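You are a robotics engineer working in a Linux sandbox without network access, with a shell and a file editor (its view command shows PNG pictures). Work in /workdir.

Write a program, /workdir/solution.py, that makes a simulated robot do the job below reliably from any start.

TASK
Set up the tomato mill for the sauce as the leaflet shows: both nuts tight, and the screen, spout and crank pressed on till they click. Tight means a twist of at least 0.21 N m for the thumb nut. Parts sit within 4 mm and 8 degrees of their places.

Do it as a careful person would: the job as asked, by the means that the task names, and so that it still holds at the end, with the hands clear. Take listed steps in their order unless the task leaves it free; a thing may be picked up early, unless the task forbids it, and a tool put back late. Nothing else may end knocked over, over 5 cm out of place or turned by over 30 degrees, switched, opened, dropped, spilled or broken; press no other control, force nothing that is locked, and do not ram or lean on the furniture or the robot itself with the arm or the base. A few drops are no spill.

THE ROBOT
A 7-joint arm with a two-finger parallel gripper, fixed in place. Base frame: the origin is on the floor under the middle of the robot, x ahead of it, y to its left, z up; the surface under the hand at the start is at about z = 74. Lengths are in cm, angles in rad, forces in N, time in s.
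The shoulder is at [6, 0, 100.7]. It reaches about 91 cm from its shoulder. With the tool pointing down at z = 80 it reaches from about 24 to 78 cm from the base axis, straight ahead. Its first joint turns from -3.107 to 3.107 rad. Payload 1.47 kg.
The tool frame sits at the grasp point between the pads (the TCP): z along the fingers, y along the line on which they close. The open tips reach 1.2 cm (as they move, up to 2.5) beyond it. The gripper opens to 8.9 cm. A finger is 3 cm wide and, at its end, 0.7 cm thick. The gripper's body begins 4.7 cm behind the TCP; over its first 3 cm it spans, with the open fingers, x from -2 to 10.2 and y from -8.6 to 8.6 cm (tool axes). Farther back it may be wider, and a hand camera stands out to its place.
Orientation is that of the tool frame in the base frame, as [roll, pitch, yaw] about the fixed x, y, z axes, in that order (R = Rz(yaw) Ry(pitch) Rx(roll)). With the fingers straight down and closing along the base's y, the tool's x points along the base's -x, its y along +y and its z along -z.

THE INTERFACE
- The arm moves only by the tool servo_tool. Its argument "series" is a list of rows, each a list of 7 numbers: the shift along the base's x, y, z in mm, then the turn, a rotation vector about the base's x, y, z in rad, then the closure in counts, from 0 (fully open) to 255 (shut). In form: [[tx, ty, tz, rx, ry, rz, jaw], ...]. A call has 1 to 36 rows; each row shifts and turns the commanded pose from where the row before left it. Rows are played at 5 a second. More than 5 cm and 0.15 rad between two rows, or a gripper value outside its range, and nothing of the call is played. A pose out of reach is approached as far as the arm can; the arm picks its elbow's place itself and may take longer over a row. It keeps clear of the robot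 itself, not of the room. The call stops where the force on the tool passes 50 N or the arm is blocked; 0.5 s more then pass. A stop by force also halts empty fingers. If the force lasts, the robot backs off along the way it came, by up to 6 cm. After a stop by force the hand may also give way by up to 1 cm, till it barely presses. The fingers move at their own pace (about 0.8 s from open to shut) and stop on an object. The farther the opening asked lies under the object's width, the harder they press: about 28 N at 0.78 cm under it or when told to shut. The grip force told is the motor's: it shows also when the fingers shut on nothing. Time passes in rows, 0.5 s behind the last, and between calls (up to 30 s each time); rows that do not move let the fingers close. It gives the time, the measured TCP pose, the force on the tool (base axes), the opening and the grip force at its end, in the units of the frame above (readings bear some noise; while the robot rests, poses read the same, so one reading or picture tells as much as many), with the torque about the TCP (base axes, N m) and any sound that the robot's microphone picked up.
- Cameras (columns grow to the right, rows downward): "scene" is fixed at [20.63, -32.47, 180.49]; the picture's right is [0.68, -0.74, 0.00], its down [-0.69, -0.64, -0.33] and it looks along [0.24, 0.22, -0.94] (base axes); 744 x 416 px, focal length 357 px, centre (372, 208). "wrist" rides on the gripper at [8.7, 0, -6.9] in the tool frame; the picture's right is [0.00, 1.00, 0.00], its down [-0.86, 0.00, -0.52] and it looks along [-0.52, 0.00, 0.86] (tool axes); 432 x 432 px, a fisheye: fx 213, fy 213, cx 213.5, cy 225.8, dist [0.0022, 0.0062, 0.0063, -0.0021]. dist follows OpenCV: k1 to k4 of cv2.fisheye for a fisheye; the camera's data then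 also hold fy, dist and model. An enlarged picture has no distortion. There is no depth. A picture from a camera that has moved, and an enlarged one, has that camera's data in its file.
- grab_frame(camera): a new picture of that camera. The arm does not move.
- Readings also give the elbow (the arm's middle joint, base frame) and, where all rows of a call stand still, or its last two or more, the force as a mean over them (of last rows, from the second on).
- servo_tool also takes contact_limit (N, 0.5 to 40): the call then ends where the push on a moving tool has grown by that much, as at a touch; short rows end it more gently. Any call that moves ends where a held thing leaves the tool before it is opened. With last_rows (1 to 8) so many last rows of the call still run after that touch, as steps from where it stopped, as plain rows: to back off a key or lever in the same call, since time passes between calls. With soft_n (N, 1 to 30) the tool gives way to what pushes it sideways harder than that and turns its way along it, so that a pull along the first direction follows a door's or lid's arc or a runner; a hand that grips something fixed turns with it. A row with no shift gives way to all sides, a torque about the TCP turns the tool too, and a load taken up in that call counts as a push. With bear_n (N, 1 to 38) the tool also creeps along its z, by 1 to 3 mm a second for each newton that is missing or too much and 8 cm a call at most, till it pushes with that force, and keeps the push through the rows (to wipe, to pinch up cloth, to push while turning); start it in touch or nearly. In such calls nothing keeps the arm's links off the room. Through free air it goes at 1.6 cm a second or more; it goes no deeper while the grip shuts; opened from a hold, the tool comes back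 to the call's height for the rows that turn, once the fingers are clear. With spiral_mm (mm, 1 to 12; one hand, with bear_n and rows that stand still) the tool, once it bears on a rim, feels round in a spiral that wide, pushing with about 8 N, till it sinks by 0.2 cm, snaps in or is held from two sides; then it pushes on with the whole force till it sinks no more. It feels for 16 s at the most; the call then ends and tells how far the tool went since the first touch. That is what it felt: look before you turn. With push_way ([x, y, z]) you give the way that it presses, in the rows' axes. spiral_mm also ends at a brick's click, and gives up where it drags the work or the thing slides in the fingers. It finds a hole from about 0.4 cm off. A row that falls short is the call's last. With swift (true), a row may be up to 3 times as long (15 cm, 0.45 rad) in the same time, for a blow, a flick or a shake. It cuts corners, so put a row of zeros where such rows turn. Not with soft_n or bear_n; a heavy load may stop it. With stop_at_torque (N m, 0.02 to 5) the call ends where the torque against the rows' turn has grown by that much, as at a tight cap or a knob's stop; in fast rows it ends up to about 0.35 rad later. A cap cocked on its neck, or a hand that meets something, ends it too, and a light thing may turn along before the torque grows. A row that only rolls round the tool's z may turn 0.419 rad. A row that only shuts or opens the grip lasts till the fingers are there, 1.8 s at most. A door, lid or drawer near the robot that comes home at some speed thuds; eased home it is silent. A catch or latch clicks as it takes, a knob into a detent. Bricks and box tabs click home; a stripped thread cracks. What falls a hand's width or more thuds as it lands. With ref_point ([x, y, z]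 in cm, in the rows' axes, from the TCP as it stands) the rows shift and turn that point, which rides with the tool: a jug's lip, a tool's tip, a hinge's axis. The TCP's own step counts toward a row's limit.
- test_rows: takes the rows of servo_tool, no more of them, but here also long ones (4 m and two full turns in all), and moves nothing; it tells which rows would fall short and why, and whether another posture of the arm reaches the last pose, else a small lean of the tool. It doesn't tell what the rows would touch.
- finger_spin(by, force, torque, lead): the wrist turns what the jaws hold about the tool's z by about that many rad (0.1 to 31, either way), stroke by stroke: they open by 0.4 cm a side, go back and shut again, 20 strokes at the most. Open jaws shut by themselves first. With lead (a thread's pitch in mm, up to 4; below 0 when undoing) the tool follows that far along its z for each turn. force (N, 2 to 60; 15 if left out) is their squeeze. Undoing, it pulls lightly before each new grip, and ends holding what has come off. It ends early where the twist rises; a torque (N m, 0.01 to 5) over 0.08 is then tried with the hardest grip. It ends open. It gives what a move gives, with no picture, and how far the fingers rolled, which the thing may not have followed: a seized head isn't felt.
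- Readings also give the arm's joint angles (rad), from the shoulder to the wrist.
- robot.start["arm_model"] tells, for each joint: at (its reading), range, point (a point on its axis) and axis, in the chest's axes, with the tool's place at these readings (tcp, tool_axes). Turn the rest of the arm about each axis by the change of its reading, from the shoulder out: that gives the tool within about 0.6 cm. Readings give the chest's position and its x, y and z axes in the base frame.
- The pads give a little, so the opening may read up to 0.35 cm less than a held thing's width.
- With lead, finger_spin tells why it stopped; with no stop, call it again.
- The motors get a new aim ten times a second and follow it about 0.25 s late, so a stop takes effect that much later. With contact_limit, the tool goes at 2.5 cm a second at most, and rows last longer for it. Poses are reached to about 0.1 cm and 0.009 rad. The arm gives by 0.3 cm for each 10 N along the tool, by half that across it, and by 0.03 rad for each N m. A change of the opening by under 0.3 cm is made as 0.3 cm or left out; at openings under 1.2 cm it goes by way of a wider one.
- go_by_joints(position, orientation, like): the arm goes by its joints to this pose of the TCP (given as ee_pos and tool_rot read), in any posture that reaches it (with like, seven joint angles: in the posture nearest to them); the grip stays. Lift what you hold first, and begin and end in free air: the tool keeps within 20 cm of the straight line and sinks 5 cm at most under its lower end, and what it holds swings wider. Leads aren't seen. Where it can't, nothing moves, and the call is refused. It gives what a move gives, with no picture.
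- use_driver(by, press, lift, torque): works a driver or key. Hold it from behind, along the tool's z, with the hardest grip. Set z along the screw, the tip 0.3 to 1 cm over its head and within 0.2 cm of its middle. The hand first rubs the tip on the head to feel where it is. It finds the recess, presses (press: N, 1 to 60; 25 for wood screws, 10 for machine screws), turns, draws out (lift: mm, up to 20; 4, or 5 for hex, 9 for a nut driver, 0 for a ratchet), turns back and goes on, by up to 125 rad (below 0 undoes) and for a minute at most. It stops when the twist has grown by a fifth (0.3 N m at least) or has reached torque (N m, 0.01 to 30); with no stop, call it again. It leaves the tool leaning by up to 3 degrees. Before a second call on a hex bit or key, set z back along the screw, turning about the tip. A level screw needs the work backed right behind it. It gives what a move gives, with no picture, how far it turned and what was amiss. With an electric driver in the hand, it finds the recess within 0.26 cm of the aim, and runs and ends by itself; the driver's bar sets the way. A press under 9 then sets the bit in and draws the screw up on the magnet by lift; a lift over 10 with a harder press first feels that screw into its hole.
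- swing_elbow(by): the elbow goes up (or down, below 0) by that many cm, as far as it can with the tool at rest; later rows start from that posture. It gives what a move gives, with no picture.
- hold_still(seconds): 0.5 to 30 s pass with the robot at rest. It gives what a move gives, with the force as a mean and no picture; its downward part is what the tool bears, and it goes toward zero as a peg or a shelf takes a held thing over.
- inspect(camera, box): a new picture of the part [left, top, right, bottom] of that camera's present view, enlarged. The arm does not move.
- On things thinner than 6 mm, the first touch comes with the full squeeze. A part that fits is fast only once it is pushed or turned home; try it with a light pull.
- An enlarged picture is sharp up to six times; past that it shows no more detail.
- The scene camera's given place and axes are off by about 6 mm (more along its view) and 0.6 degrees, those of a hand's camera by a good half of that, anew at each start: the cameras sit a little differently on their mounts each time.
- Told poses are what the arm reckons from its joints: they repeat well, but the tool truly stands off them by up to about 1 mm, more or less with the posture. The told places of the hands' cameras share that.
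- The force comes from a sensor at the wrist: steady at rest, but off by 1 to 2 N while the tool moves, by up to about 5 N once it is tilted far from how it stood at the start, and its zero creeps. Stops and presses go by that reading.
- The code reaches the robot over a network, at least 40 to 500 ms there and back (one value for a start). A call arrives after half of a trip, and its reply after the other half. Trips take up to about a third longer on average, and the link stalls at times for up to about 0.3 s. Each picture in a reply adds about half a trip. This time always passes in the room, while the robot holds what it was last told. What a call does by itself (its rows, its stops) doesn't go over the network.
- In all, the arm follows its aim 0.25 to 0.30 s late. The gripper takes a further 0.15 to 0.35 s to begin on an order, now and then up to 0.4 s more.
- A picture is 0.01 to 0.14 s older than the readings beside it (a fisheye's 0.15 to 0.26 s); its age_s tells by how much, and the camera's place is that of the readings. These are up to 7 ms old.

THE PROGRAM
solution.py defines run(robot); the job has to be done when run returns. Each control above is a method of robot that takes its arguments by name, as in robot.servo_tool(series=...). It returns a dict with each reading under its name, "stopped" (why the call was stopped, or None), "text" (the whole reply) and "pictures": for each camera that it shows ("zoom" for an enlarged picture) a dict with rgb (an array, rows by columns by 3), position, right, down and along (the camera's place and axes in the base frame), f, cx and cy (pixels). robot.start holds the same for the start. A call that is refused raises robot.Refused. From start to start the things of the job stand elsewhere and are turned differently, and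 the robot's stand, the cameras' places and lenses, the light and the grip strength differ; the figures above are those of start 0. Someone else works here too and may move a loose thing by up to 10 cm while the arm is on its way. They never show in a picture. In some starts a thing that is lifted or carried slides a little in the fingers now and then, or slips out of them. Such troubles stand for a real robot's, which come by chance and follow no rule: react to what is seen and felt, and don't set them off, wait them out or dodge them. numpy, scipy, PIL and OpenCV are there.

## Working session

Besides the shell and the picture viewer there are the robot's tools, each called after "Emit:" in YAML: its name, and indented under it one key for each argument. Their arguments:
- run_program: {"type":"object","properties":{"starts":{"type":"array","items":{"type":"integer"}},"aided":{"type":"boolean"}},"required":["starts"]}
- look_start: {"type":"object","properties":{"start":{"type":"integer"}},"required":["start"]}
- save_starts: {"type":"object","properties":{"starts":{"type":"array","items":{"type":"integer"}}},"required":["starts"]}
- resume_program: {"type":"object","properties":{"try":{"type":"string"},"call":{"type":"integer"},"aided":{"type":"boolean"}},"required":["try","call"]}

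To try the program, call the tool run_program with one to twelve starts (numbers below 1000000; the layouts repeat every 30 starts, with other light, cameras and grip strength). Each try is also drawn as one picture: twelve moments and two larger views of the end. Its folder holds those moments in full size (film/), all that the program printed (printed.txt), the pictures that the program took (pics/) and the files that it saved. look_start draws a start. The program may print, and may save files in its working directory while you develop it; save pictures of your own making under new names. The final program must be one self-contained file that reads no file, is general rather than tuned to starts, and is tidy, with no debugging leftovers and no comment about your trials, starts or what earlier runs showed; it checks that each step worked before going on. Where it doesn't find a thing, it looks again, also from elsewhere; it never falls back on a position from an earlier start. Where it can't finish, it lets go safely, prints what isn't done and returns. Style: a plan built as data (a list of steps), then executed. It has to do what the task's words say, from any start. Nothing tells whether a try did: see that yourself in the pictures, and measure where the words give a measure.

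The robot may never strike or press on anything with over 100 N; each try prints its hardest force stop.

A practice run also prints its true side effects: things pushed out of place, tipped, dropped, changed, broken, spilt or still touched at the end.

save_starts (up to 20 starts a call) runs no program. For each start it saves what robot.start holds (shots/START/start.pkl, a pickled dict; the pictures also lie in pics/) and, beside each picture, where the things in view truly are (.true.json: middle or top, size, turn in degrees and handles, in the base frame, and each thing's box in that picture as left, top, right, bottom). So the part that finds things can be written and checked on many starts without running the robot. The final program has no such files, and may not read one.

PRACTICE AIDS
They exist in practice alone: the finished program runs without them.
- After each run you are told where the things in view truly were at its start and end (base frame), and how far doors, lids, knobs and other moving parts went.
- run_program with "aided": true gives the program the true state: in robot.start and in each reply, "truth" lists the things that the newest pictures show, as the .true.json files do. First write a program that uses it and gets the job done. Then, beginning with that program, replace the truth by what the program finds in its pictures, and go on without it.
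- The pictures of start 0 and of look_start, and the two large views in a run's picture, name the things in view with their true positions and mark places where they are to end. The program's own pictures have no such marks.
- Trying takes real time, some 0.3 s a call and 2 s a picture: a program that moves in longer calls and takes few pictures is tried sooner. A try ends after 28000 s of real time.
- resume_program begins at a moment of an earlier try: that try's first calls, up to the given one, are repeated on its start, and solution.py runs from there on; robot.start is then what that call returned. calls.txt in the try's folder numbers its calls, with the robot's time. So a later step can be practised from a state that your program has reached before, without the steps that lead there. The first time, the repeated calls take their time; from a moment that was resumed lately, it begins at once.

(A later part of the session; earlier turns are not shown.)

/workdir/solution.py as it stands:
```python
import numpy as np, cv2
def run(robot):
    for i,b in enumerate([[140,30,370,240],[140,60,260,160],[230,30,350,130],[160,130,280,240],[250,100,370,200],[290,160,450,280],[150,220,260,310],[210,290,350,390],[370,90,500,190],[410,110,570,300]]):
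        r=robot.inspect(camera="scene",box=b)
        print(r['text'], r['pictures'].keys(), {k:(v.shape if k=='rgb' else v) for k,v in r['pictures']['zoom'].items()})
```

View /tmp/m0.png

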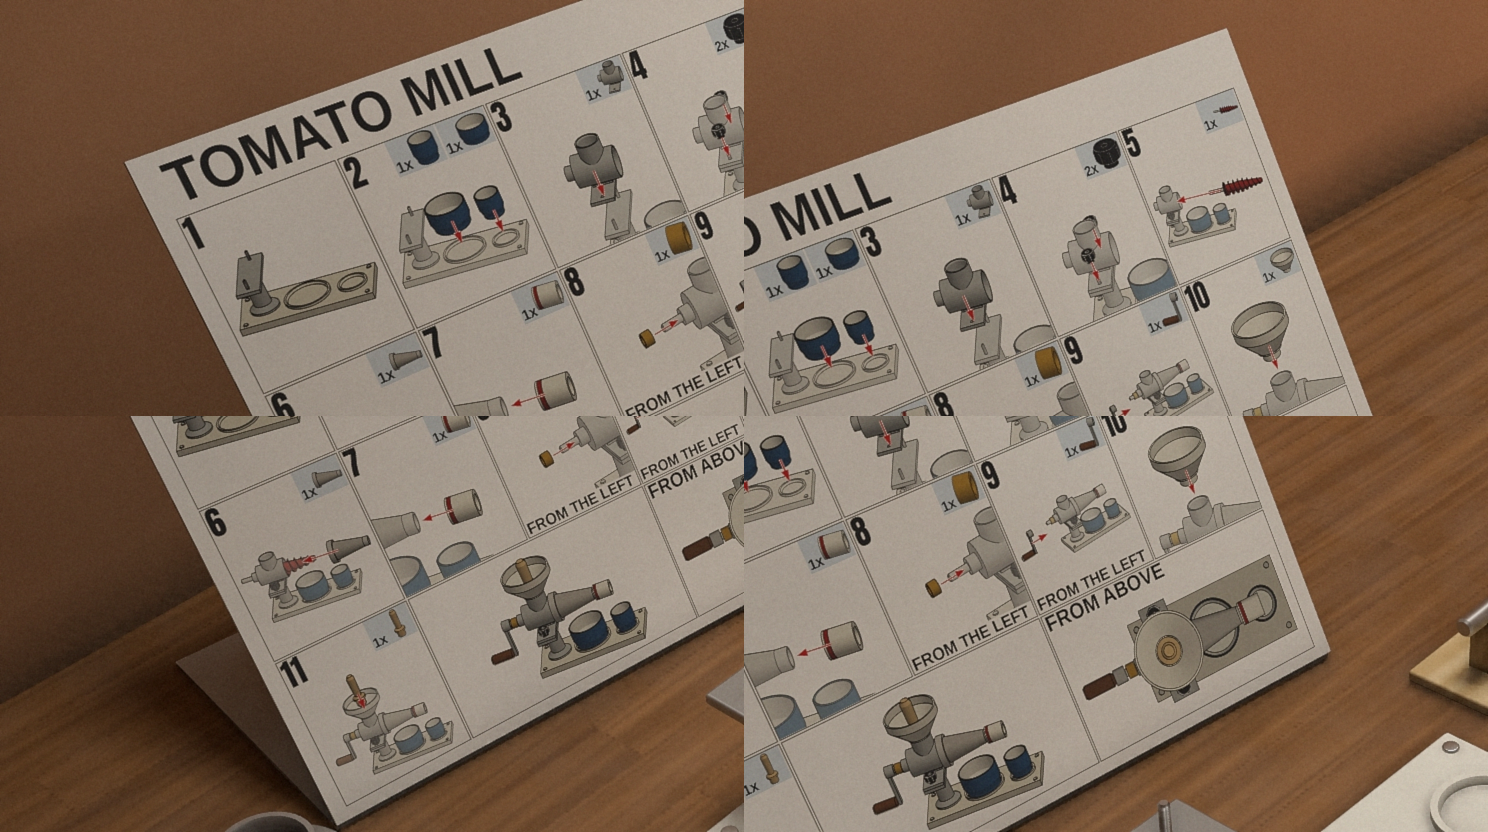

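View /tmp/m1.png

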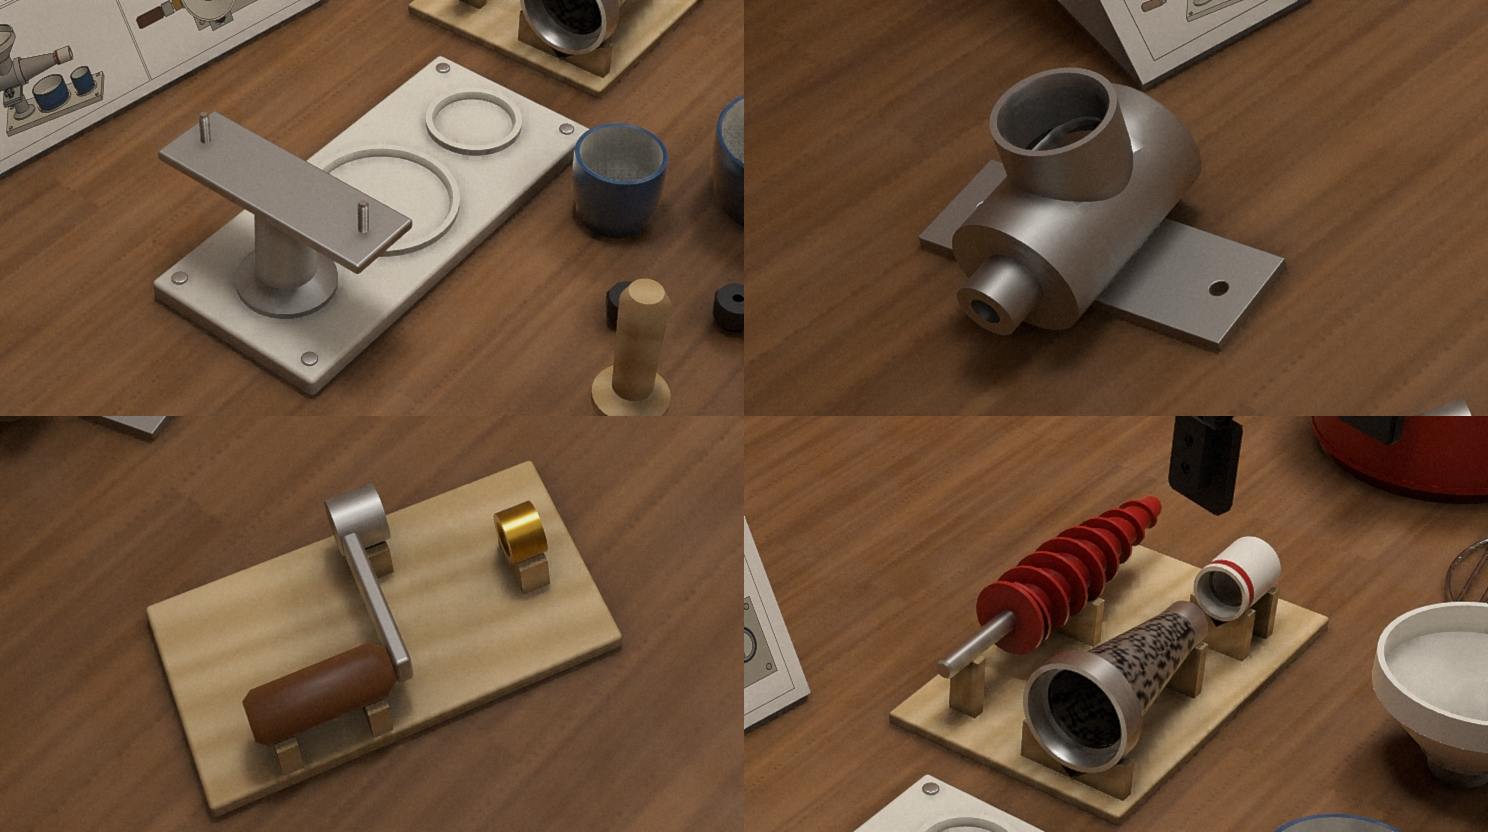

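View /workdir/runs/003_start10/film.png

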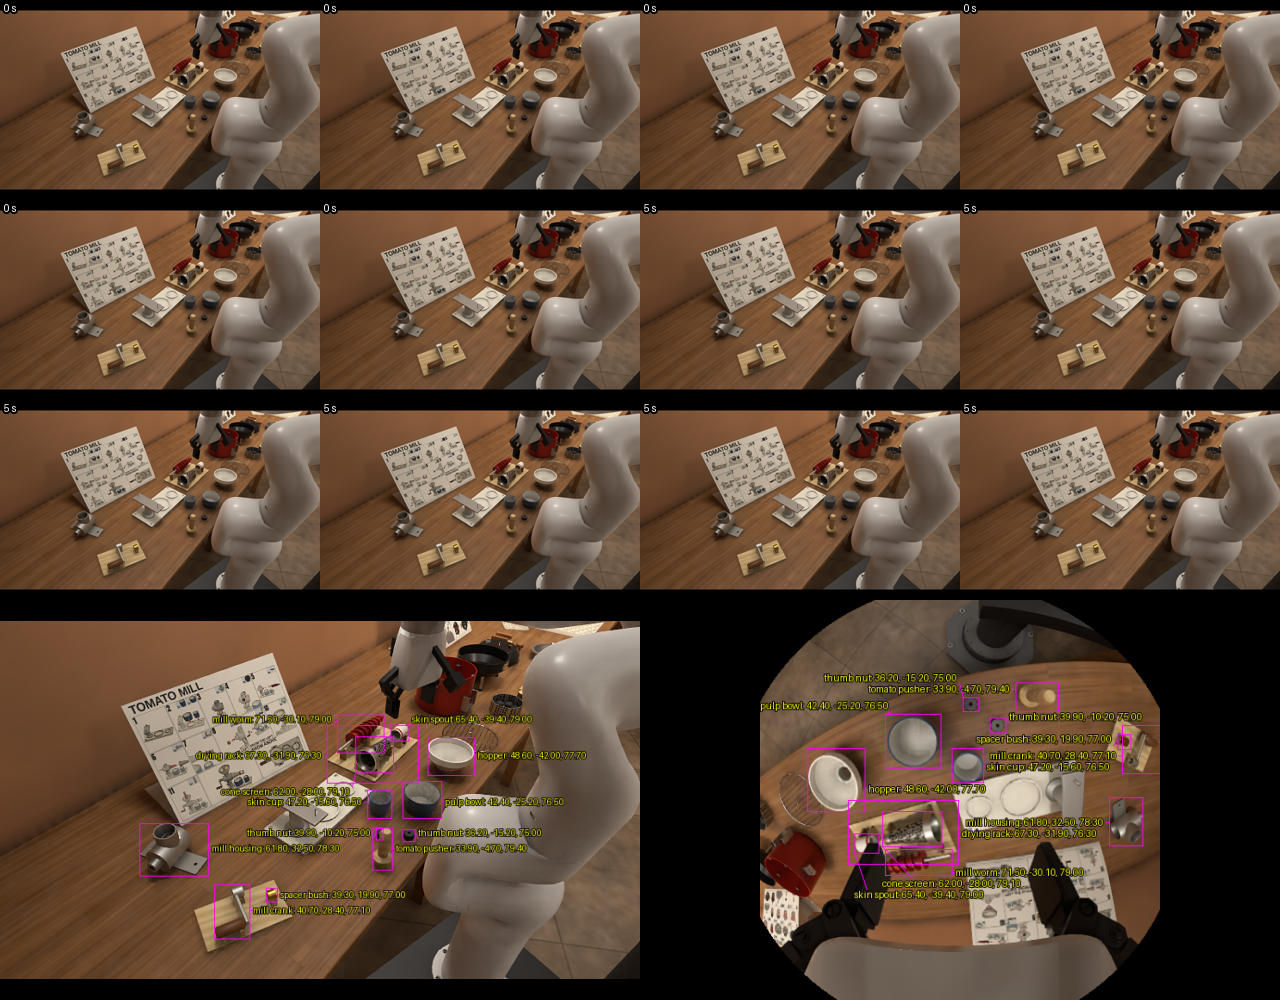

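```bash
cd /workdir
python3 -c "
import json,pickle,numpy as np
for i in range(30):
    t=json.load(open(f'shots/{i}/pics/000_scene.true.json'))['things']
    T={}
    for x in t: T.setdefault(x['name'],[]).append(x)
    h=T['hopper'][0]; a=np.radians(h['yaw']+90); c,s=np.cos(a),np.sin(a); R=np.array([[c,s],[-s,c]])
    o=np.array(h['centre'][:2])
    out='%2d rot%4d sh(%5.1f,%5.1f)'%(i,h['yaw']+90,*(R@(np.array([6,0])-o)))
    for n in ['mill housing','mill worm','mill crank','spacer bush','tomato pusher','pulp bowl','skin cup','thumb nut']:
      for x in T[n]:
        p=np.array(x['centre'][:2]); q=R@(p-o)
        out+=' %s(%3.0f,%3.0f'%(n.split()[-1][:2],*q)
        if n in('mill housing','mill worm','mill crank'): out+=' y%4d r%2.0f'%((x['yaw']-h['yaw']-90+180)%360-180,np.hypot(p[0]-6,p[1]))
        out+=')'
    print(out)
    for n in T:
      if n in('leaflet','drying rack','cooking grate') and i<12: print('     ',T[n][0])
"
```

```text
 0 rot  15 sh(-30.3, 51.6) ho( 32, 68 y -60 r65) wo( 24,  5 y -35 r72) cr(  3, 77 y  38 r42) bu(  9, 71) pu(  6, 33) bo( -1, 48) cu( 14, 62) nu(  2, 26) nu(  6, 60)
 1 rot  76 sh(-23.7, 52.8) ho( 44, 54 y-102 r68) wo( 27, -2 y -46 r75) cr( 24, 76 y -14 r53) bu( 22, 67) pu(  7, 41) bo(  6, 18) cu( 26, 51) nu(  7, 49) nu( 14, 41)
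 2 rot  23 sh(-25.0, 46.8) ho( 33, 66 y -83 r61) wo( 26,  0 y -43 r69) cr( 12, 69 y  -9 r43) bu( 10, 60) pu( 32, 49) bo(  3, 19) cu( 11, 48) nu( 11, 29) nu(  3, 53)
 3 rot  64 sh(-30.5, 55.1) ho( 29, 63 y -91 r60) wo( 33,  5 y -24 r81) cr(  7, 81 y  17 r46) bu( 10, 72) pu(  8, 53) bo(  2, 18) cu(  1, 38) nu(  9, 32) nu( -2, 28)
 4 rot  60 sh(-41.7, 42.9) ho( 22, 64 y-116 r67) wo( 27,  8 y -28 r78) cr(  1, 76 y  19 r54) bu(  3, 68) pu(  3, 47) bo(  0, 18) cu(  1, 34) nu(  3, 56) nu( 12, 51)
 5 rot  15 sh(-30.3, 51.6) ho( 16, 67 y -61 r49) wo( 24,  6 y -37 r71) cr(  2, 78 y -16 r42) bu( -1, 70) pu( 28, 61) bo(  1, 25) cu(  2, 43) nu( 24, 54) nu(  9, 56)
      {'name': 'drying rack', 'centre': [65.8, -31.8, 76.3], 'size': [25.0, 16.0, 4.7], 'yaw': -74.0, 'tilt': 0, 'foot_top_z': [74.0, 78.7], 'box': [352, 70, 462, 167]}
      {'name': 'cooking grate', 'centre': [56.0, -61.2, 75.3], 'size': [16.9, 16.9, 2.6], 'yaw': -65.0, 'tilt': 0, 'foot_top_z': [74.0, 76.6], 'box': [536, 97, 554, 120]}
 6 rot -27 sh(-33.8, 59.0) ho( 32, 66 y -75 r66) wo( 26,  3 y -42 r82) cr( 12, 68 y  24 r46) bu( 15, 60) pu( 17, 54) bo( -3, 16) cu(  6, 34) nu(  1, 64) nu(  5, 45)
 7 rot  85 sh(-16.2, 61.8) ho( 48, 51 y-126 r65) wo( 24, -6 y -65 r79) cr( 33, 70 y -41 r50) bu( 28, 63) pu( 11, 41) bo(  2, 18) cu( 17, 32) nu( 20, 40) nu( 51, 64)
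 8 rot  60 sh(-39.9, 49.7) ho( 22, 64 y -55 r64) wo( 23,  6 y -37 r77) cr(  2, 79 y -31 r51) bu( -2, 72) pu(  2, 46) bo(  2, 19) cu( -2, 33) nu( -7, 27) nu(  4, 40)
      {'name': 'leaflet', 'centre': [58.4, 69.8, 87.3], 'size': [42.0, 19.3, 26.5], 'yaw': -33.0, 'tilt': 0, 'foot_top_z': [74.0, 100.5], 'box': [301, 0, 489, 109]}
 9 rot  25 sh(-25.2, 47.4) ho( 34, 61 y -86 r61) wo( 34, -3 y -27 r78) cr( 12, 66 y  14 r41) bu( 14, 58) pu(  6, 45) bo( -0, 16) cu(  1, 28) nu(  8, 35) nu( 34, 48)
10 rot  15 sh(-30.3, 51.6) ho( 32, 69 y -73 r65) wo( 25,  6 y -36 r72) cr( 11, 70 y -24 r45) bu(  7, 62) pu( -5, 40) bo( -2, 18) cu(  5, 26) nu( -0, 33) nu( -5, 29)
      {'name': 'drying rack', 'centre': [67.3, -31.9, 76.3], 'size': [25.0, 16.0, 4.7], 'yaw': -73.0, 'tilt': 0, 'foot_top_z': [74.0, 78.7], 'box': [380, 121, 486, 188]}
11 rot  67 sh(-33.4, 53.6) ho( 29, 66 y -86 r63) wo( 24,  2 y -44 r77) cr( 11, 67 y  11 r47) bu( 13, 59) pu(  5, 34) bo(  2, 19) cu(  8, 46) nu( 11, 25) nu( 32, 54)
12 rot  60 sh(-39.9, 49.7) ho( 24, 67 y-119 r66) wo( 26,  6 y -35 r79) cr(  3, 73 y  27 r49) bu(  7, 65) pu(  2, 35) bo( -1, 17) cu( -4, 42) nu(  8, 55) nu( -3, 30)
13 rot  15 sh(-39.0, 46.6) ho( 21, 71 y -79 r65) wo( 24,  5 y -44 r76) cr(  0, 75 y   0 r48) bu(  0, 66) pu(  2, 49) bo( -1, 21) cu( -2, 38) nu( 19, 55) nu(  7, 60)
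14 rot  60 sh(-39.9, 49.7) ho( 24, 62 y -59 r65) wo( 25,  5 y -43 r78) cr(  8, 76 y  13 r54) bu( 10, 67) pu(  1, 40) bo( -1, 17) cu(  4, 33) nu( 12, 58) nu( 13, 52)
15 rot  63 sh(-33.9, 46.6) ho( 18, 67 y -66 r56) wo( 25,  4 y -44 r73) cr(  8, 77 y -23 r52) bu(  5, 69) pu( -1, 45) bo(  0, 21) cu(  6, 37) nu(  6, 50) nu(  2, 55)
16 rot 138 sh( 59.8, -5.0) ho( 45,-57 y 150 r54) wo( -9,-25 y-157 r72) cr( 65,-47 y-128 r43) bu( 58,-42) pu( 33,-55) bo( 18,-14) cu( 29,-26) nu( 44,-34) nu( 30,-16)
17 rot  63 sh(-38.7, 42.9) ho( 26, 66 y-120 r69) wo( 30,  4 y -27 r79) cr(  7, 68 y  28 r53) bu( 11, 61) pu(  5, 41) bo(  1, 20) cu( -3, 36) nu(  2, 48) nu(  7, 34)
18 rot  23 sh(-34.5, 27.3) ho( 24, 59 y -60 r67) wo( 32,  1 y -33 r71) cr( 13, 78 y  22 r69) bu( 17, 70) pu(  5, 36) bo(  1, 19) cu(  6, 46) nu( -1, 34) nu( 27, 50)
19 rot  71 sh(-32.8, 50.5) ho( 33, 57 y-126 r66) wo( 24,  1 y -48 r75) cr( 17, 76 y  -7 r56) bu( 16, 68) pu(  2, 38) bo(  4, 17) cu(  9, 31) nu( 12, 48) nu(  9, 53)
20 rot  91 sh(-15.3, 64.4) ho( 52, 46 y-100 r70) wo( 23, -6 y -62 r80) cr( 40, 65 y -64 r55) bu( 32, 61) pu( 22, 35) bo(  8, 17) cu( 20, 27) nu( 15, 41) nu( 54, 36)
21 rot  23 sh(-31.2, 52.1) ho( 33, 67 y -88 r66) wo( 26,  3 y -47 r75) cr( 11, 75 y  -5 r48) bu( 10, 67) pu(  6, 51) bo(  1, 19) cu( 10, 39) nu( 10, 59) nu( 10, 25)
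22 rot  12 sh(-33.4, 42.8) ho( 21, 65 y -67 r59) wo( 24,  7 y -34 r68) cr( -2, 77 y -15 r46) bu( -5, 68) pu(  4, 44) bo(  0, 20) cu( -4, 33) nu(  2, 50) nu(  5, 54)
23 rot  63 sh(-34.2, 58.5) ho( 33, 64 y -56 r67) wo( 25,  5 y -41 r80) cr(  6, 74 y  34 r44) bu( 11, 67) pu(  2, 43) bo( -0, 20) cu(  5, 33) nu( -3, 39) nu( 13, 54)
24 rot  53 sh(-40.9, 47.2) ho( 12, 69 y-120 r57) wo( 23,  8 y -30 r75) cr( -6, 80 y  22 r48) bu( -2, 72) pu(  0, 46) bo( -3, 22) cu( -6, 35) nu(-15, 60) nu(  0, 59)
25 rot  63 sh(-36.4, 39.1) ho( 28, 58 y -73 r67) wo( 26,  3 y -36 r72) cr( 11, 75 y  22 r59) bu( 14, 67) pu( -3, 32) bo( -1, 20) cu(  4, 35) nu( 12, 50) nu(  5, 57)
26 rot  68 sh(-27.6, 55.9) ho( 41, 61 y -96 r68) wo( 27,  1 y -43 r77) cr( 13, 66 y -26 r41) bu(  9, 58) pu( 25, 52) bo(  4, 29) cu( 11, 45) nu(  3, 38) nu( 30, 75)
27 rot  64 sh(-33.1, 47.4) ho( 23, 65 y -57 r59) wo( 24,  3 y -41 r72) cr( 12, 79 y   2 r55) bu( 13, 70) pu( -1, 51) bo( -0, 22) cu(  6, 34) nu( 23, 55) nu(  3, 45)
28 rot  60 sh(-41.7, 42.9) ho( 17, 68 y -84 r64) wo( 25,  4 y -47 r77) cr(  2, 62 y -19 r48) bu( -1, 54) pu(  7, 45) bo( -1, 17) cu( -4, 32) nu( 24, 56) nu(  5, 26)
29 rot  15 sh(-30.3, 51.6) ho( 14, 60 y -97 r45) wo( 25,  5 y -35 r72) cr(  7, 78 y -34 r45) bu(  2, 70) pu( -1, 45) bo(  5, 23) cu( -4, 30) nu( -2, 58) nu(  7, 36)
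```

```bash
mkdir -p /workdir/dev; cd /workdir/dev; cat > lib0.py <<'E'
import numpy as np, cv2, pickle, time
from scipy.spatial.transform import Rotation as Rot
def rotv(v): return Rot.from_rotvec(np.asarray(v,float)).as_matrix()
def vrot(R): return Rot.from_matrix(R).as_rotvec()
def down(az, lean=(0,0,0)):
    x=np.array([np.cos(az),np.sin(az),0]); z=np.array([0,0,-1.0])
    return rotv(lean)@np.column_stack([x,np.cross(z,x),z])
class Arm:
    def __init__(s,robot):
        s.r=robot; s.jaw=0; s.take(robot.start); s.pics=[]
        w=robot.start['pictures'].get('wrist')
        s.setcam(w if w else robot.grab_frame(camera='wrist')['pictures']['wrist'])
    def setcam(s,w):
        s.w=w; s.cR=s.R.T@np.column_stack([w['right'],w['down'],w['along']]); s.cp=s.R.T@(w['position']-s.p)
    def take(s,r):
        s.last=r; s.p=np.array(r['ee_pos']); s.R=Rot.from_euler('xyz',r['tool_rot']).as_matrix(); s.q=np.array(r['joint angles']); return r
    def rows(s,p,R,step=4.5,jaw=None):
        d=np.array(p)-s.p; w=vrot(R@s.R.T)
        n=max(1,int(np.ceil(max(np.linalg.norm(d)/step,np.linalg.norm(w)/0.14))))
        if jaw is not None: s.jaw=jaw
        return [[*map(float,d*10/n),*map(float,w/n),s.jaw]]*n
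    def move(s,p,R=None,step=4.5,jaw=None,**k):
        rows=s.rows(p,s.R if R is None else R,step,jaw)
        for i in range(0,len(rows),36):
            r=s.take(s.r.servo_tool(series=rows[i:i+36],**k))
            if r['stopped']: print('STOP',r['stopped']); break
        return r
    def go(s,p,R,like=None):
        k={} if like is None else {'like':[float(x) for x in like]}
        return s.take(s.r.go_by_joints(position=[float(x) for x in p],orientation=[float(x) for x in Rot.from_matrix(R).as_euler('xyz')],**k))
    def pix(s,P):
        c=s.cR.T@(s.R.T@(np.array(P)-s.p)-s.cp); r=np.hypot(c[0],c[1]); t=np.arctan2(r,c[2]); k=s.w['dist']
        td=t*(1+k[0]*t**2+k[1]*t**4+k[2]*t**6+k[3]*t**8)
        return np.array([s.w['cx']+s.w['f']*td*c[0]/r,s.w['cy']+s.w['fy']*td*c[1]/r]),np.linalg.norm(c)
    def zoom(s,P,rad,tag=''):
        u,d=s.pix(P); h=max(36,s.w['f']*np.arctan2(rad,d))
        b=[int(max(0,u[0]-h)),int(max(0,u[1]-h)),int(min(432,u[0]+h)),int(min(432,u[1]+h))]
        r=s.r.inspect(camera='wrist',box=b); z=dict(r['pictures']['zoom']); z.update(tp=s.p.copy(),tR=s.R.copy(),tag=tag,box=b,q=s.q.copy())
        s.pics.append(z); return z,r
    def view(s,P,R,dist,elev=None):
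        d=R@s.cR[:,2] if elev is None else elev
        return np.array(P)-d*dist-R@s.cp
    def dump(s): pickle.dump(s.pics,open('pics.pkl','wb'))
E
cat > e1.py <<'E'
def run(robot):
    a=Arm(robot)
    print(a.cp,a.cR)
    t=time.time()
    r=a.move(a.p+[0,0,2]); print(r['text'],r['pictures'].keys(),r.keys(),time.time()-t)
    B=np.array([57,5,78.])
    for az in [2.4,1.57,0.8,0,-0.8,-1.57,-2.4]:
        R=down(az); p=a.view(B,R,38,np.array([0,0,-1.]))
        t=time.time()
        r=a.move(p,R); print(az,p,a.p,a.q,time.time()-t)
        t=time.time()
        z,r=a.zoom(B,19,'base'); print(r['text'],{k:v for k,v in z.items() if k!='rgb'},z['rgb'].shape,time.time()-t)
    print(robot.test_rows(series=[[400,0,0,0,0,0,0]]))
    a.dump()
E
cat lib0.py e1.py > ../solution.py
```

```text
(no output)
```

Emit:
run_program:
  starts: [0]
  aided: true

```text
start 0: the program ran to its end; ended at 19 s after 16 calls; force stops 0; side effects: none; picture: runs/004_start0/film.png
truly, at the start (base frame, cm): mill housing middle [62.0, 32.5, 78.3], turned -45.0 degrees; mill worm middle [70.4, -31.2, 79.0], turned -20.0 degrees; spacer bush middle [38.6, 28.5, 77.0], turned -49.0 degrees; hopper middle [48.6, -42.0, 77.7], turned -75.0 degrees; tomato pusher middle [45.5, -8.2, 79.4], turned -68.0 degrees; pulp bowl middle [35.5, 4.4, 76.5], turned 66.0 degrees; skin cup middle [46.3, 21.4, 76.5], turned -98.0 degrees; thumb nut middle [43.5, -16.5, 75.0], turned -101.0 degrees; thumb nut middle [39.3, 17.8, 75.0], turned 63.0 degrees; cone screen middle [60.8, -29.2, 79.1], turned 81.0 degrees; skin spout middle [64.4, -40.6, 79.0], turned 96.0 degrees; mill crank middle [31.8, 33.7, 77.1], turned 53.0 degrees; crank rest middle [33.7, 32.2, 75.2], turned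 -37.0 degrees
truly, at the end (base frame, cm): mill housing middle [62.0, 32.5, 78.3], turned -45.0 degrees; mill worm middle [70.4, -31.2, 79.0], turned -20.0 degrees; spacer bush middle [38.6, 28.5, 77.0], turned -49.0 degrees; hopper middle [48.6, -42.0, 77.7], turned -75.0 degrees; tomato pusher middle [45.5, -8.2, 79.4], turned -68.0 degrees; pulp bowl middle [35.5, 4.4, 76.5], turned 66.0 degrees; skin cup middle [46.3, 21.4, 76.5], turned -98.0 degrees; thumb nut middle [43.5, -16.5, 75.0], turned -101.0 degrees; thumb nut middle [39.3, 17.8, 75.0], turned 63.0 degrees; cone screen middle [60.8, -29.2, 79.1], turned 81.0 degrees; skin spout middle [64.4, -40.6, 79.0], turned 96.0 degrees; mill crank middle [31.8, 33.7, 77.1], turned 53.0 degrees; leaflet middle [84.8, 6.1, 87.3], turned -75.0 degrees
.3517, -0.856 ]), 'f': 258.9, 'cx': 217.1, 'cy': 452.3, 'age_s': 0.245, 'tp': array([ 63.4 ,  10.8 , 109.11]), 'tR': array([[-7.36041315e-01, -6.76936560e-01, -2.75747693e-04],
       [-6.76936616e-01,  7.36041254e-01,  2.99823779e-04],
       [ 0.00000000e+00,  4.07346399e-04, -9.99999917e-01]]), 'tag': 'base', 'box': [114, 11, 312, 209], 'q': array([ 0.632,  0.494, -0.693,  1.121,  0.309,  1.625,  2.417])} (432, 432, 3) 1.1464128494262695
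{'stopped': None, 'text': 'would fall short: row 1 (row 1: the arm is stretched; short by 34.9 cm and 0.0 rad; no clear posture reaches the last pose from here)', 'would fall short': 'row 1 (row 1: the arm is stretched; short by 34.9 cm and 0.0 rad; no clear posture reaches the last pose from here)', 'truth': [{'name': 'mill housing', 'centre': [62.0, 32.5, 78.3], 'size': [8.7, 14.8, 10.2], 'yaw': -45.0, 'tilt': 90, 'foot_top_z': [74.0, 82.7]}, {'name': 'mill worm', 'centre': [70.4, -31.2, 79.0], 'size': [4.7, 4.7, 23.0], 'yaw': -20.0, 'tilt': 90, 'foot_top_z': [76.7, 81.3]}, {'name': 'spacer bush', 'centre': [38.6, 28.5, 77.0], 'size': [2.1, 2.2, 1.5], 'yaw': -49.0, 'tilt': 90, 'foot_top_z': [75.9, 78.0]}, {'name': 'hopper', 'centre': [48.6, -42.0, 77.7], 'size': [11.8, 11.8, 7.4], 'yaw': -75.0, 'tilt': 0, 'foot_top_z': [74.0, 81.4]}, {'name': 'tomato pusher', 'centre': [45.5, -8.2, 79.4], 'size': [4.2, 4.2, 10.8], 'yaw': -68.0, 'tilt': 0, 'foot_top_z': [74.0, 84.8]}, {'name': 'pulp bowl', 'centre': [35.5, 4.4, 76.5], 'size': [9.0, 8.8, 5.0], 'yaw': 66.0, 'tilt': 0, 'foot_top_z': [74.0, 79.0]}, {'name': 'skin cup', 'centre': [46.3, 21.4, 76.5], 'size': [5.6, 5.5, 5.0], 'yaw': -98.0, 'tilt': 0, 'foot_top_z': [74.0, 79.0]}, {'name': 'thumb nut', 'centre': [43.5, -16.5, 75.0], 'size': [2.8, 2.8, 2.0], 'yaw': -101.0, 'tilt': 0, 'foot_top_z': [74.0, 76.0]}, {'name': 'thumb nut', 'centre': [39.3, 17.8, 75.0], 'size': [2.8, 2.8, 2.0], 'yaw': 63.0, 'tilt': 0, 'foot_top_z': [74.0, 76.0]}, {'name': 'cone screen', 'centre': [60.8, -29.2, 79.1], 'size': [6.6, 6.6, 12.4], 'yaw': 81.0, 'tilt': 91, 'foot_top_z': [75.7, 82.4]}, {'name': 'skin spout', 'centre': [64.4, -40.6, 79.0], 'size': [3.5, 3.5, 4.2], 'yaw': 96.0, 'tilt': 90, 'foot_top_z': [77.3, 80.7]}, {'name': 'mill crank', 'centre':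 [31.8, 33.7, 77.1], 'size': [9.3, 2.4, 7.6], 'yaw': 53.0, 'tilt': 90, 'foot_top_z': [75.8, 78.3]}, {'name': 'leaflet', 'centre': [84.8, 6.1, 87.3], 'size': [42.0, 19.3, 26.5], 'yaw': -75.0, 'tilt': 0, 'foot_top_z': [74.0, 100.5]}], 'pictures': {}}
```

```bash
cd /workdir; cut -c1-420 runs/004_start0/printed.txt | head -48; ls runs/004_start0 runs/004_start0/pics | tr '\n' ' '; cat > dev/mont.py <<'E'
import cv2,numpy as np,sys,glob,pickle
def mont(ims,out='/tmp/m0.png',cols=3,scale=1):
    h=max(i.shape[0] for i in ims); w=max(i.shape[1] for i in ims)
    ims=[cv2.copyMakeBorder(i,0,h-i.shape[0],0,w-i.shape[1],cv2.BORDER_CONSTANT) for i in ims]
    while len(ims)%cols: ims.append(np.zeros_like(ims[0]))
    m=np.vstack([np.hstack(ims[i:i+cols]) for i in range(0,len(ims),cols)])
    if scale!=1: m=cv2.resize(m,None,fx=scale,fy=scale,interpolation=cv2.INTER_AREA if scale<1 else cv2.INTER_CUBIC)
    cv2.imwrite(out,m)
if __name__=='__main__':
    cols=int(sys.argv[1]); sc=float(sys.argv[2])
    ims=[]
    for f in sys.argv[3:]:
        i=cv2.imread(f); cv2.putText(i,f.split('/')[-1][:-4],(3,14),0,0.45,(0,255,255),1); ims.append(i)
    mont(ims,cols=cols,scale=sc)
E
python3 dev/mont.py 4 0.8 runs/004_start0/pics/*zoom.png
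```

```text
[ 8.68005774  0.0907842  -6.87005501] [[ 1.49265340e-03 -8.56399198e-01 -5.16299969e-01]
 [ 9.99999471e-01  1.30156100e-03  7.13535516e-04]
 [ 7.34675972e-06 -5.16300862e-01  8.56399728e-01]]
time_s: 0.9
ee_pos: [38.24, 20.79, 111.65]
tool_rot: [-3.141, 0.0, 3.141]
force: [0.1, 0.4, -0.4]
torque: [-0.05, 0.0, -0.01]
gripper_width: 8.88
grasp_force: 0.1
joint angles: [0.988, -0.328, -0.333, 1.923, -0.106, 1.529, -2.466]
elbow: [4.79, -4.9, 129.99]
joints allow a turn about the tool's z of: [5.76, -0.698]
chest position: [0.01, -0.0, 100.7]
chest axes: [[1.0, 0.0, 0.0], [0.0, 1.0, 0.0], [0.0, 0.0, 1.0]] dict_keys([]) dict_keys(['stopped', 'text', 'time_s', 'ee_pos', 'tool_rot', 'force', 'torque', 'gripper_width', 'grasp_force', 'joint angles', 'elbow', "joints allow a turn about the tool's z of", 'chest position', 'chest axes', 'truth', 'pictures']) 0.832348108291626
2.4 [ 63.33929864  -0.93000311 109.12994499] [ 63.41  -1.03 109.05] [ 0.457  0.442 -0.688  1.196  0.274  1.593 -2.574] 2.230323553085327
1.21 times; it has an f, cx and cy of its own {'position': array([ 56.92,   4.94, 115.9 ]), 'right': array([ 6.743e-01,  7.386e-01, -2.000e-04]), 'down': array([ 0.6319, -0.5769,  0.5175]), 'along': array([ 0.3821, -0.3491, -0.8556]), 'f': 256.8, 'cx': 217.2, 'cy': 453.3, 'age_s': 0.248, 'tp': array([ 63.41,  -1.03, 109.05]), 'tR': array([[-7.37393716e-01,  6.75463062e-01,  4.00315655e-04],
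       [ 6.75463181e-01,  7.37393586e-01,  4.37019007e-04],
       [-2.71050543e-20,  5.92653555e-04, -9.99999824e-01]]), 'tag': 'base', 'box': [114, 10, 312, 208], 'q': array([ 0.457,  0.442, -0.688,  1.196,  0.274,  1.593, -2.574])} (432, 432, 3) 0.8694407939910889
1.57 [ 56.90230366  -3.67998269 109.12994499] [ 56.85  -3.57 109.06] [ 0.702  0.164 -0.857  1.552  0.124  1.48  -1.733] 1.6931531429290771
1.22 times; it has an f, cx and cy of its own {'position': array([ 56.78,   5.18, 115.93]), 'right': array([1.    , 0.005 , 0.0018]), 'down': array([ 0.0034, -0.8559,  0.5171]), 'along': array([ 0.0042, -0.5171, -0.8559]), 'f': 258.9, 'cx': 217.1, 'cy': 452.3, 'age_s': 0.229, 'tp': array([ 56.85,  -3.57, 109.06]), 'tR': array([[-3.20366772e-03,  9.99993600e-01,  1.59264474e-03],
       [ 9.99994868e-01,  3.20366366e-03,  5.10233075e-06],
       [-1.08420217e-19,  1.59265292e-03, -9.99998732e-01]]), 'tag': 'base', 'box': [114, 11, 312, 209], 'q': array([ 0.702,  0.164, -0.857,  1.552,  0.124,  1.48 , -1.733])} (432, 432, 3) 1.2634952068328857
0.8 [ 50.88742093  -1.16344233 109.12994499] [ 50.91  -1.22 109.14] [ 0.88  -0.145 -0.836  1.785 -0.105  1.459 -0.733] 1.9133930206298828
1.22 times; it has an f, cx and cy of its own {'position': array([ 57.01,   5.08, 116.05]), 'right': array([ 0.715 , -0.6992, -0.0059]), 'down': array([-0.5955, -0.6134,  0.5187]), 'along': array([-0.3663, -0.3673, -0.8549]), 'f': 259.6, 'cx': 217.1, 'cy': 453.5, 'age_s': 0.253, 'tp': array([ 50.91,  -1.22, 109.14]), 'tR': array([[ 0.70099793,  0.71315222, -0.00397629],
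       [ 0.71316261, -0.70099416,  0.00250628],
       [-0.001     , -0.00459264, -0.99998895]]), 'tag': 'base', 'box': [114, 11, 312, 208], 'q': array([ 0.88 , -0.145, -0.836,  1.785, -0.105,  1.459, -0.733])} (432, 432, 3) 0.83725905418396
0 [ 48.31994226   5.0907842  109.12994499] [ 48.38   5.13 109.21] [ 0.815 -0.218 -0.607  1.868 -0.129  1.454  0.23 ] 1.8415091037750244
1.23 times; it has an f, cx and cy of its own {'position': array([ 57.02,   5.3 , 116.08]), 'right': array([ 0.0058, -1.    ,  0.0053]), 'down': array([-0.8559, -0.0022,  0.517 ]), 'along': array([-0.517 , -0.0076, -0.8559]), 'f': 261.7, 'cx': 218.5, 'cy': 452.4, 'age_s': 0.24, 'tp': array([ 48.38,   5.13, 109.21]), 'tR': array([[ 0.99999   ,  0.00399076,  0.00201833],
       [ 0.00399998, -0.99998149, -0.0045846 ],
       [ 0.002     ,  0.00459263, -0.99998745]]), 'tag': 'base', 'box': [114, 12, 311, 209], 'q': array([ 0.815, -0.218, -0.607,  1.868, -0.129,  1.454,  0.23 ])} (432, 432, 3) 0.8681995868682861
-0.8 [ 51.01767014  11.28994225 109.12994499] [ 51.02  11.23 109.15] [ 0.771 -0.059 -0.506  1.744 -0.03   1.445  1.075] 1.9159212112426758
1.23 times; it has an f, cx and cy of its own {'position': array([ 56.96,   5.1 , 116.04]), 'right': array([-0.7193, -0.6948, -0.003 ]), 'down': array([-0.5967,  0.6156,  0.5146]), 'along': array([-0.3557,  0.372 , -0.8573]), 'f': 261.7, 'cx': 217.1, 'cy': 452.4, 'age_s': 0.247, 'tp': array([ 51.02,  11.23, 109.15]), 'tR': array([[ 6.92386942e-01, -7.21511275e-01,  4.66933169e-03],
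       [-7.21520147e-01, -6.92393366e-01,  3.22959311e-04],
       [ 2.99999550e-03, -3.59262969e-03, -9.99989046e-01]]), 'tag': 'base', 'box': [114, 12, 312, 209], 'q': array([ 0.771, -0.059, -0.506,  1.744, -0.03 ,  1.445,  1.075])} (432, 432, 3) 0.8116309642791748
-1.57 [ 57.08387201  13.68012728 109.12994499] [ 57.1   13.69 109.11] [ 0.717  0.213 -0.532  1.452  0.108  1.506  1.758] 1.5461981296539307
1.22 times; it has an f, cx and cy of its own {'position': array([ 57.09,   5.17, 116.  ]), 'right': array([-1.    , -0.0014,  0.0022]), 'down': array([-0.    ,  0.8563,  0.5166]), 'along': array([-0.0025,  0.5166, -0.8563]), 'f': 259.6, 'cx': 217.1, 'cy': 453.5, 'age_s': 0.221, 'tp': array([ 57.1 ,  13.69, 109.11]), 'tR': array([[ 1.79632583e-03, -9.99997118e-01, -1.59265035e-03],
       [-9.99998387e-01, -1.79632355e-03, -2.86092357e-06],
       [ 1.08420217e-19,  1.59265292e-03, -9.99998732e-01]]), 'tag': 'base', 'box': [114, 11, 312, 208], 'q': array([ 0.717,  0.213, -0.532,  1.452,  0.108,  1.506,  1.758])} (432, 432, 3) 0.7718844413757324
-2.4 [ 63.46194142  10.79611571 109.12994499] [ 63.4   10.8  109.11] [ 0.632  0.494 -0.693  1.121  0.309  1.625  2.417] 1.6154520511627197
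1.22 times; it has an f, cx and cy of its own {'position': array([ 57.03,   5.05, 116.02]), 'right': array([-0.6794,  0.7338,  0.0008]), 'down': array([0.6283, 0.5812, 0.5171]), 'along': array([ 0.3789,  0.3517, -0.856 ]), 'f': 258.9, 'cx': 217.1, 'cy': 452.3, 'age_s': 0.245, 'tp': array([ 63.4 ,  10.8 , 109.11]), 'tR': array([[-7.36041315e-01, -6.76936560e-01, -2.75747693e-04],
       [-6.76936616e-01,  7.36041254e-01,  2.99823779e-04],
       [ 0.00000000e+00,  4.07346399e-04, -9.99999917e-01]]), 'tag': 'base', 'box': [114, 11, 312, 209], 'q': array([ 0.632,  0.494, -0.693,  1.121,  0.309,  1.625,  2.417])} (432, 432, 3) 1.1464128494262695
{'stopped': None, 'text': 'would fall short: row 1 (row 1: the arm is stretched; short by 34.9 cm and 0.0 rad; no clear posture reaches the last pose from here)', 'would fall short': 'row 1 (row 1: the arm is stretched; short by 34.9 cm and 0.0 rad; no clear posture reaches the last pose from here)', 'truth': [{'name': 'mill housing', 'centre': [62.0, 32.5, 78.3], 'size': [8.7, 14.8, 10.2], 'yaw': -45.0, 'tilt': 90, 
runs/004_start0: calls.txt film film.png pics pics.pkl printed.txt solution.py  runs/004_start0/pics: 000_scene.json 000_scene.png 000_wrist.json 000_wrist.png 003_zoom.json 003_zoom.png 006_zoom.json 006_zoom.png 008_zoom.json 008_zoom.png 010_zoom.json 010_zoom.png 013_zoom.json 013_zoom.png 015_zoom.json 015_zoom.png 018_zoom.json 018_zoom.png 
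```

View /tmp/m0.png

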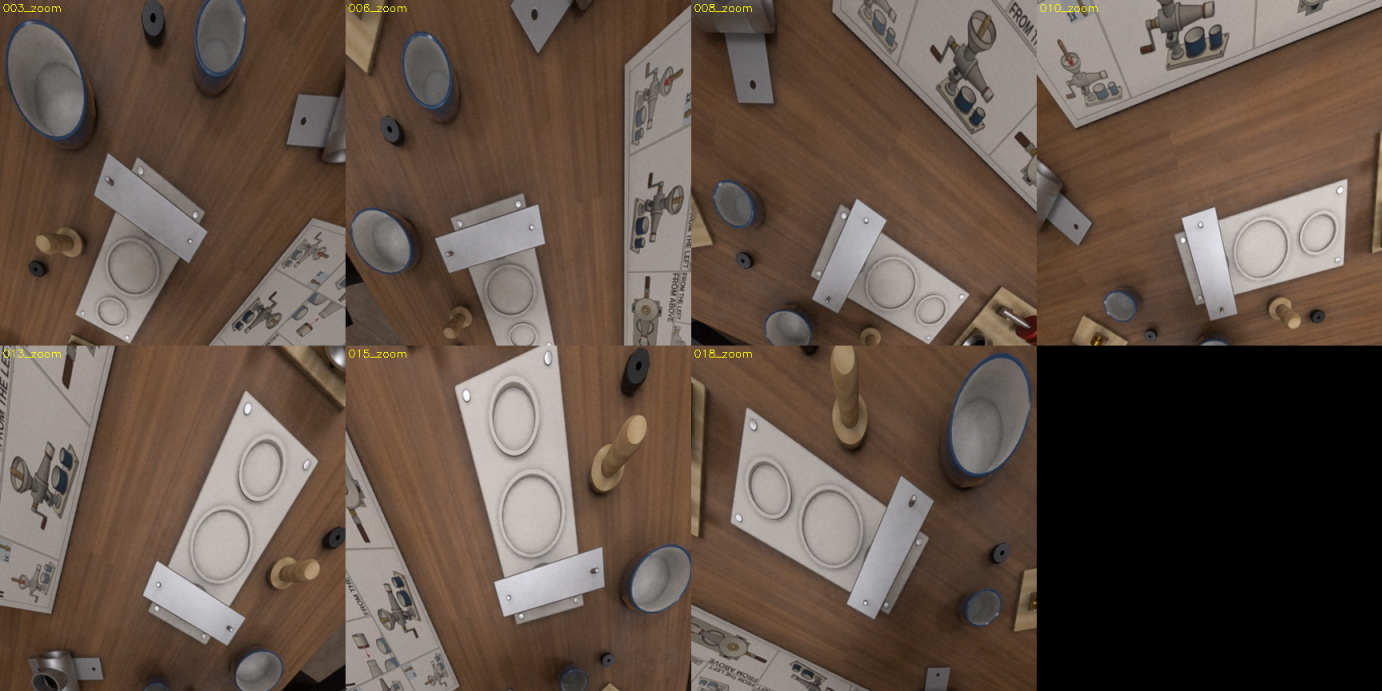

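```bash
cd /workdir/dev; cat > e2.py <<'E'
def run(robot):
    a=Arm(robot)
    T={}
    for x in robot.start['truth']: T.setdefault(x['name'],np.array(x['centre']))
    ax=np.radians(-75+2); u=np.array([np.cos(ax),np.sin(ax),0])
    def shots(tag,P,rad,azs,dist=24,tilts=(),extra=()):
        base=np.arctan2(P[1],P[0]-6)
        for az,tilt in [(z,0) for z in azs]+list(tilts):
            A=base+az; side=np.array([-np.sin(A),np.cos(A),0])
            R=down(A,side*tilt); p=a.view(P,R,dist+(6 if tilt>0 else 0))
            p[2]=max(p[2],88.5)
            rows=a.rows(p,R)
            t=robot.test_rows(series=[list(np.sum(rows,0)[:6])+[0]])
            if 'would fall short: none' not in t['text'] and 'row 1' in t['text']: print(tag,az,tilt,t['text']); continue
            r=a.move(p,R)
            a.zoom(P,rad,tag)
            for tg,Q,rr in extra: a.zoom(Q,rr,tg)
    B=np.array([58.5,2,77.])
    shots('base',B,16,[2.5,1.57,0.6,-0.6,-1.57,-2.5],dist=32,tilts=[(-2.6,0.5),(2.0,0.5)],extra=[('stand',B-u*9+[0,0,4],9)])
    shots('housing',T['mill housing'],8.5,[2.5,1.57,0.7,-0.8,-1.57,-2.5],tilts=[(-2.6,0.5),(-1.6,0.6),(1.6,0.6)])
    shots('crank',np.array([33.7,32.2,76.5]),9.5,[1.57,0,-1.57],tilts=[(-1.57,0.6),(0,0.6),(1.57,0.6)],extra=[('bush',T['spacer bush'],2),('hub',np.array([34.5,35.8,77]),3)])
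    shots('cup',T['skin cup'],4.5,[1.57,-1.57],tilts=[(-2.3,0.6)],extra=[('nut',np.array([39.3,17.8,75]),2)])
    shots('bowl',T['pulp bowl'],6.5,[1.57,-1.57],tilts=[(-1.57,0.6)])
    shots('pusher',T['tomato pusher'],6.5,[1.57,-1.57],tilts=[(-1.57,0.6)],extra=[('nut',np.array([43.5,-16.5,75]),2)])
    shots('hopper',T['hopper'],8,[1.57,-1.57],tilts=[(2.3,0.7)])
    shots('rack',np.array([66,-31.8,78.5]),14,[2.6,1.9,-1.7,-2.6],dist=27,tilts=[(-2.2,0.6),(2.7,0.6),(2.2,0.6)],extra=[('screen',T['cone screen'],8),('spout',T['skin spout'],3.5),('worm',T['mill worm'],12)])
    a.dump()
E
cat lib0.py e2.py > ../solution.py
```

```text
(no output)
```

Emit:
run_program:
  starts: [0]
  aided: true

```text
start 0: the program ran to its end; ended at 114 s after 129 calls; force stops 0; side effects: none; picture: runs/005_start0/film.png
truly, at the start (base frame, cm): mill housing middle [62.0, 32.5, 78.3], turned -45.0 degrees; mill worm middle [70.4, -31.2, 79.0], turned -20.0 degrees; spacer bush middle [38.6, 28.5, 77.0], turned -49.0 degrees; hopper middle [48.6, -42.0, 77.7], turned -75.0 degrees; tomato pusher middle [45.5, -8.2, 79.4], turned -68.0 degrees; pulp bowl middle [35.5, 4.4, 76.5], turned 66.0 degrees; skin cup middle [46.3, 21.4, 76.5], turned -98.0 degrees; thumb nut middle [43.5, -16.5, 75.0], turned -101.0 degrees; thumb nut middle [39.3, 17.8, 75.0], turned 63.0 degrees; cone screen middle [60.8, -29.2, 79.1], turned 81.0 degrees; skin spout middle [64.4, -40.6, 79.0], turned 96.0 degrees; mill crank middle [31.8, 33.7, 77.1], turned 53.0 degrees; crank rest middle [33.7, 32.2, 75.2], turned -37.0 degrees
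truly, at the end (base frame, cm): mill housing middle [62.0, 32.5, 78.3], turned -45.0 degrees; mill worm middle [70.4, -31.2, 79.0], turned -20.0 degrees; hopper middle [48.6, -42.0, 77.7], turned -75.0 degrees; tomato pusher middle [45.5, -8.2, 79.4], turned -68.0 degrees; pulp bowl middle [35.5, 4.4, 76.5], turned 66.0 degrees; skin cup middle [46.3, 21.4, 76.5], turned -98.0 degrees; thumb nut middle [43.5, -16.5, 75.0], turned -101.0 degrees; cone screen middle [60.8, -29.2, 79.1], turned 81.0 degrees; skin spout middle [64.4, -40.6, 79.0], turned 96.0 degrees; mill crank middle [31.8, 33.7, 77.1], turned 53.0 degrees; drying rack middle [66.2, -33.0, 76.3], turned -73.0 degrees; leaflet middle [84.8, 6.1, 87.3], turned -75.0 degrees
base 2.0 0.5 would fall short: row 1 (row 1: joint 2, 7 at its end (1 is at the shoulder); short by 11.8 cm and 0.611 rad; another posture of the arm reaches the last pose)
housing 2.5 0 would fall short: row 1 (row 1: joint 7 at its end (1 is at the shoulder); short by 3.3 cm and 0.07 rad; another posture of the arm reaches the last pose)
housing 1.57 0 would fall short: row 1 (row 1: joint 7 at its end (1 is at the shoulder); short by 20.0 cm and 0.681 rad; another posture of the arm reaches the last pose)
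housing 0.7 0 would fall short: row 1 (row 1: joint 7 at its end (1 is at the shoulder); short by 28.3 cm and 1.379 rad; another posture of the arm reaches the last pose)
housing 1.6 0.6 would fall short: row 1 (row 1: joint 7 at its end (1 is at the shoulder); short by 11.1 cm and 1.065 rad; another posture of the arm reaches the last pose)
crank 1.57 0 would fall short: row 1 (row 1: joint 7 at its end (1 is at the shoulder); short by 9.6 cm and 0.646 rad; another posture of the arm reaches the last pose)
crank 0 0.6 would fall short: row 1 (row 1: the arm is stretched; short by 3.5 cm and 0.227 rad; no clear posture reaches the last pose from here; it does with the tool turned by [0.471, -0.017, -0.209] rad about the base axes)
bowl 1.57 0 would fall short: row 1 (row 1: the arm would meet the robot's body; short by 3.5 cm and 1.169 rad; another posture of the arm reaches the last pose)
pusher -1.57 0 would fall short: row 1 (row 1: joint 2, 7 at its end (1 is at the shoulder); short by 1.6 cm and 0.663 rad; another posture of the arm reaches the last pose)
pusher -1.57 0.6 would fall short: row 1 (row 1: joint 2, 7 at its end (1 is at the shoulder); short by 6.9 cm and 1.047 rad; another posture of the arm reaches the last pose)
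hopper 2.3 0.7 would fall short: row 1 (row 1: joint 3, 7 at its end (1 is at the shoulder); short by 10.4 cm and 1.239 rad; another posture of the arm reaches the last pose)
rack 2.6 0 would fall short: row 1 (row 1: joint 3, 7 at its end (1 is at the shoulder); short by 7.6 cm and 0.559 rad; another posture of the arm reaches the last pose)
rack 1.9 0 would fall short: row 1 (row 1: joint 3, 7 at its end (1 is at the shoulder); short by 13.3 cm and 1.222 rad; another posture of the arm reaches the last pose)
rack 2.2 0.6 would fall short: row 1 (row 1: joint 7 at its end (1 is at the shoulder); short by 8.8 cm and 0.471 rad; another posture of the arm reaches the last pose)
```

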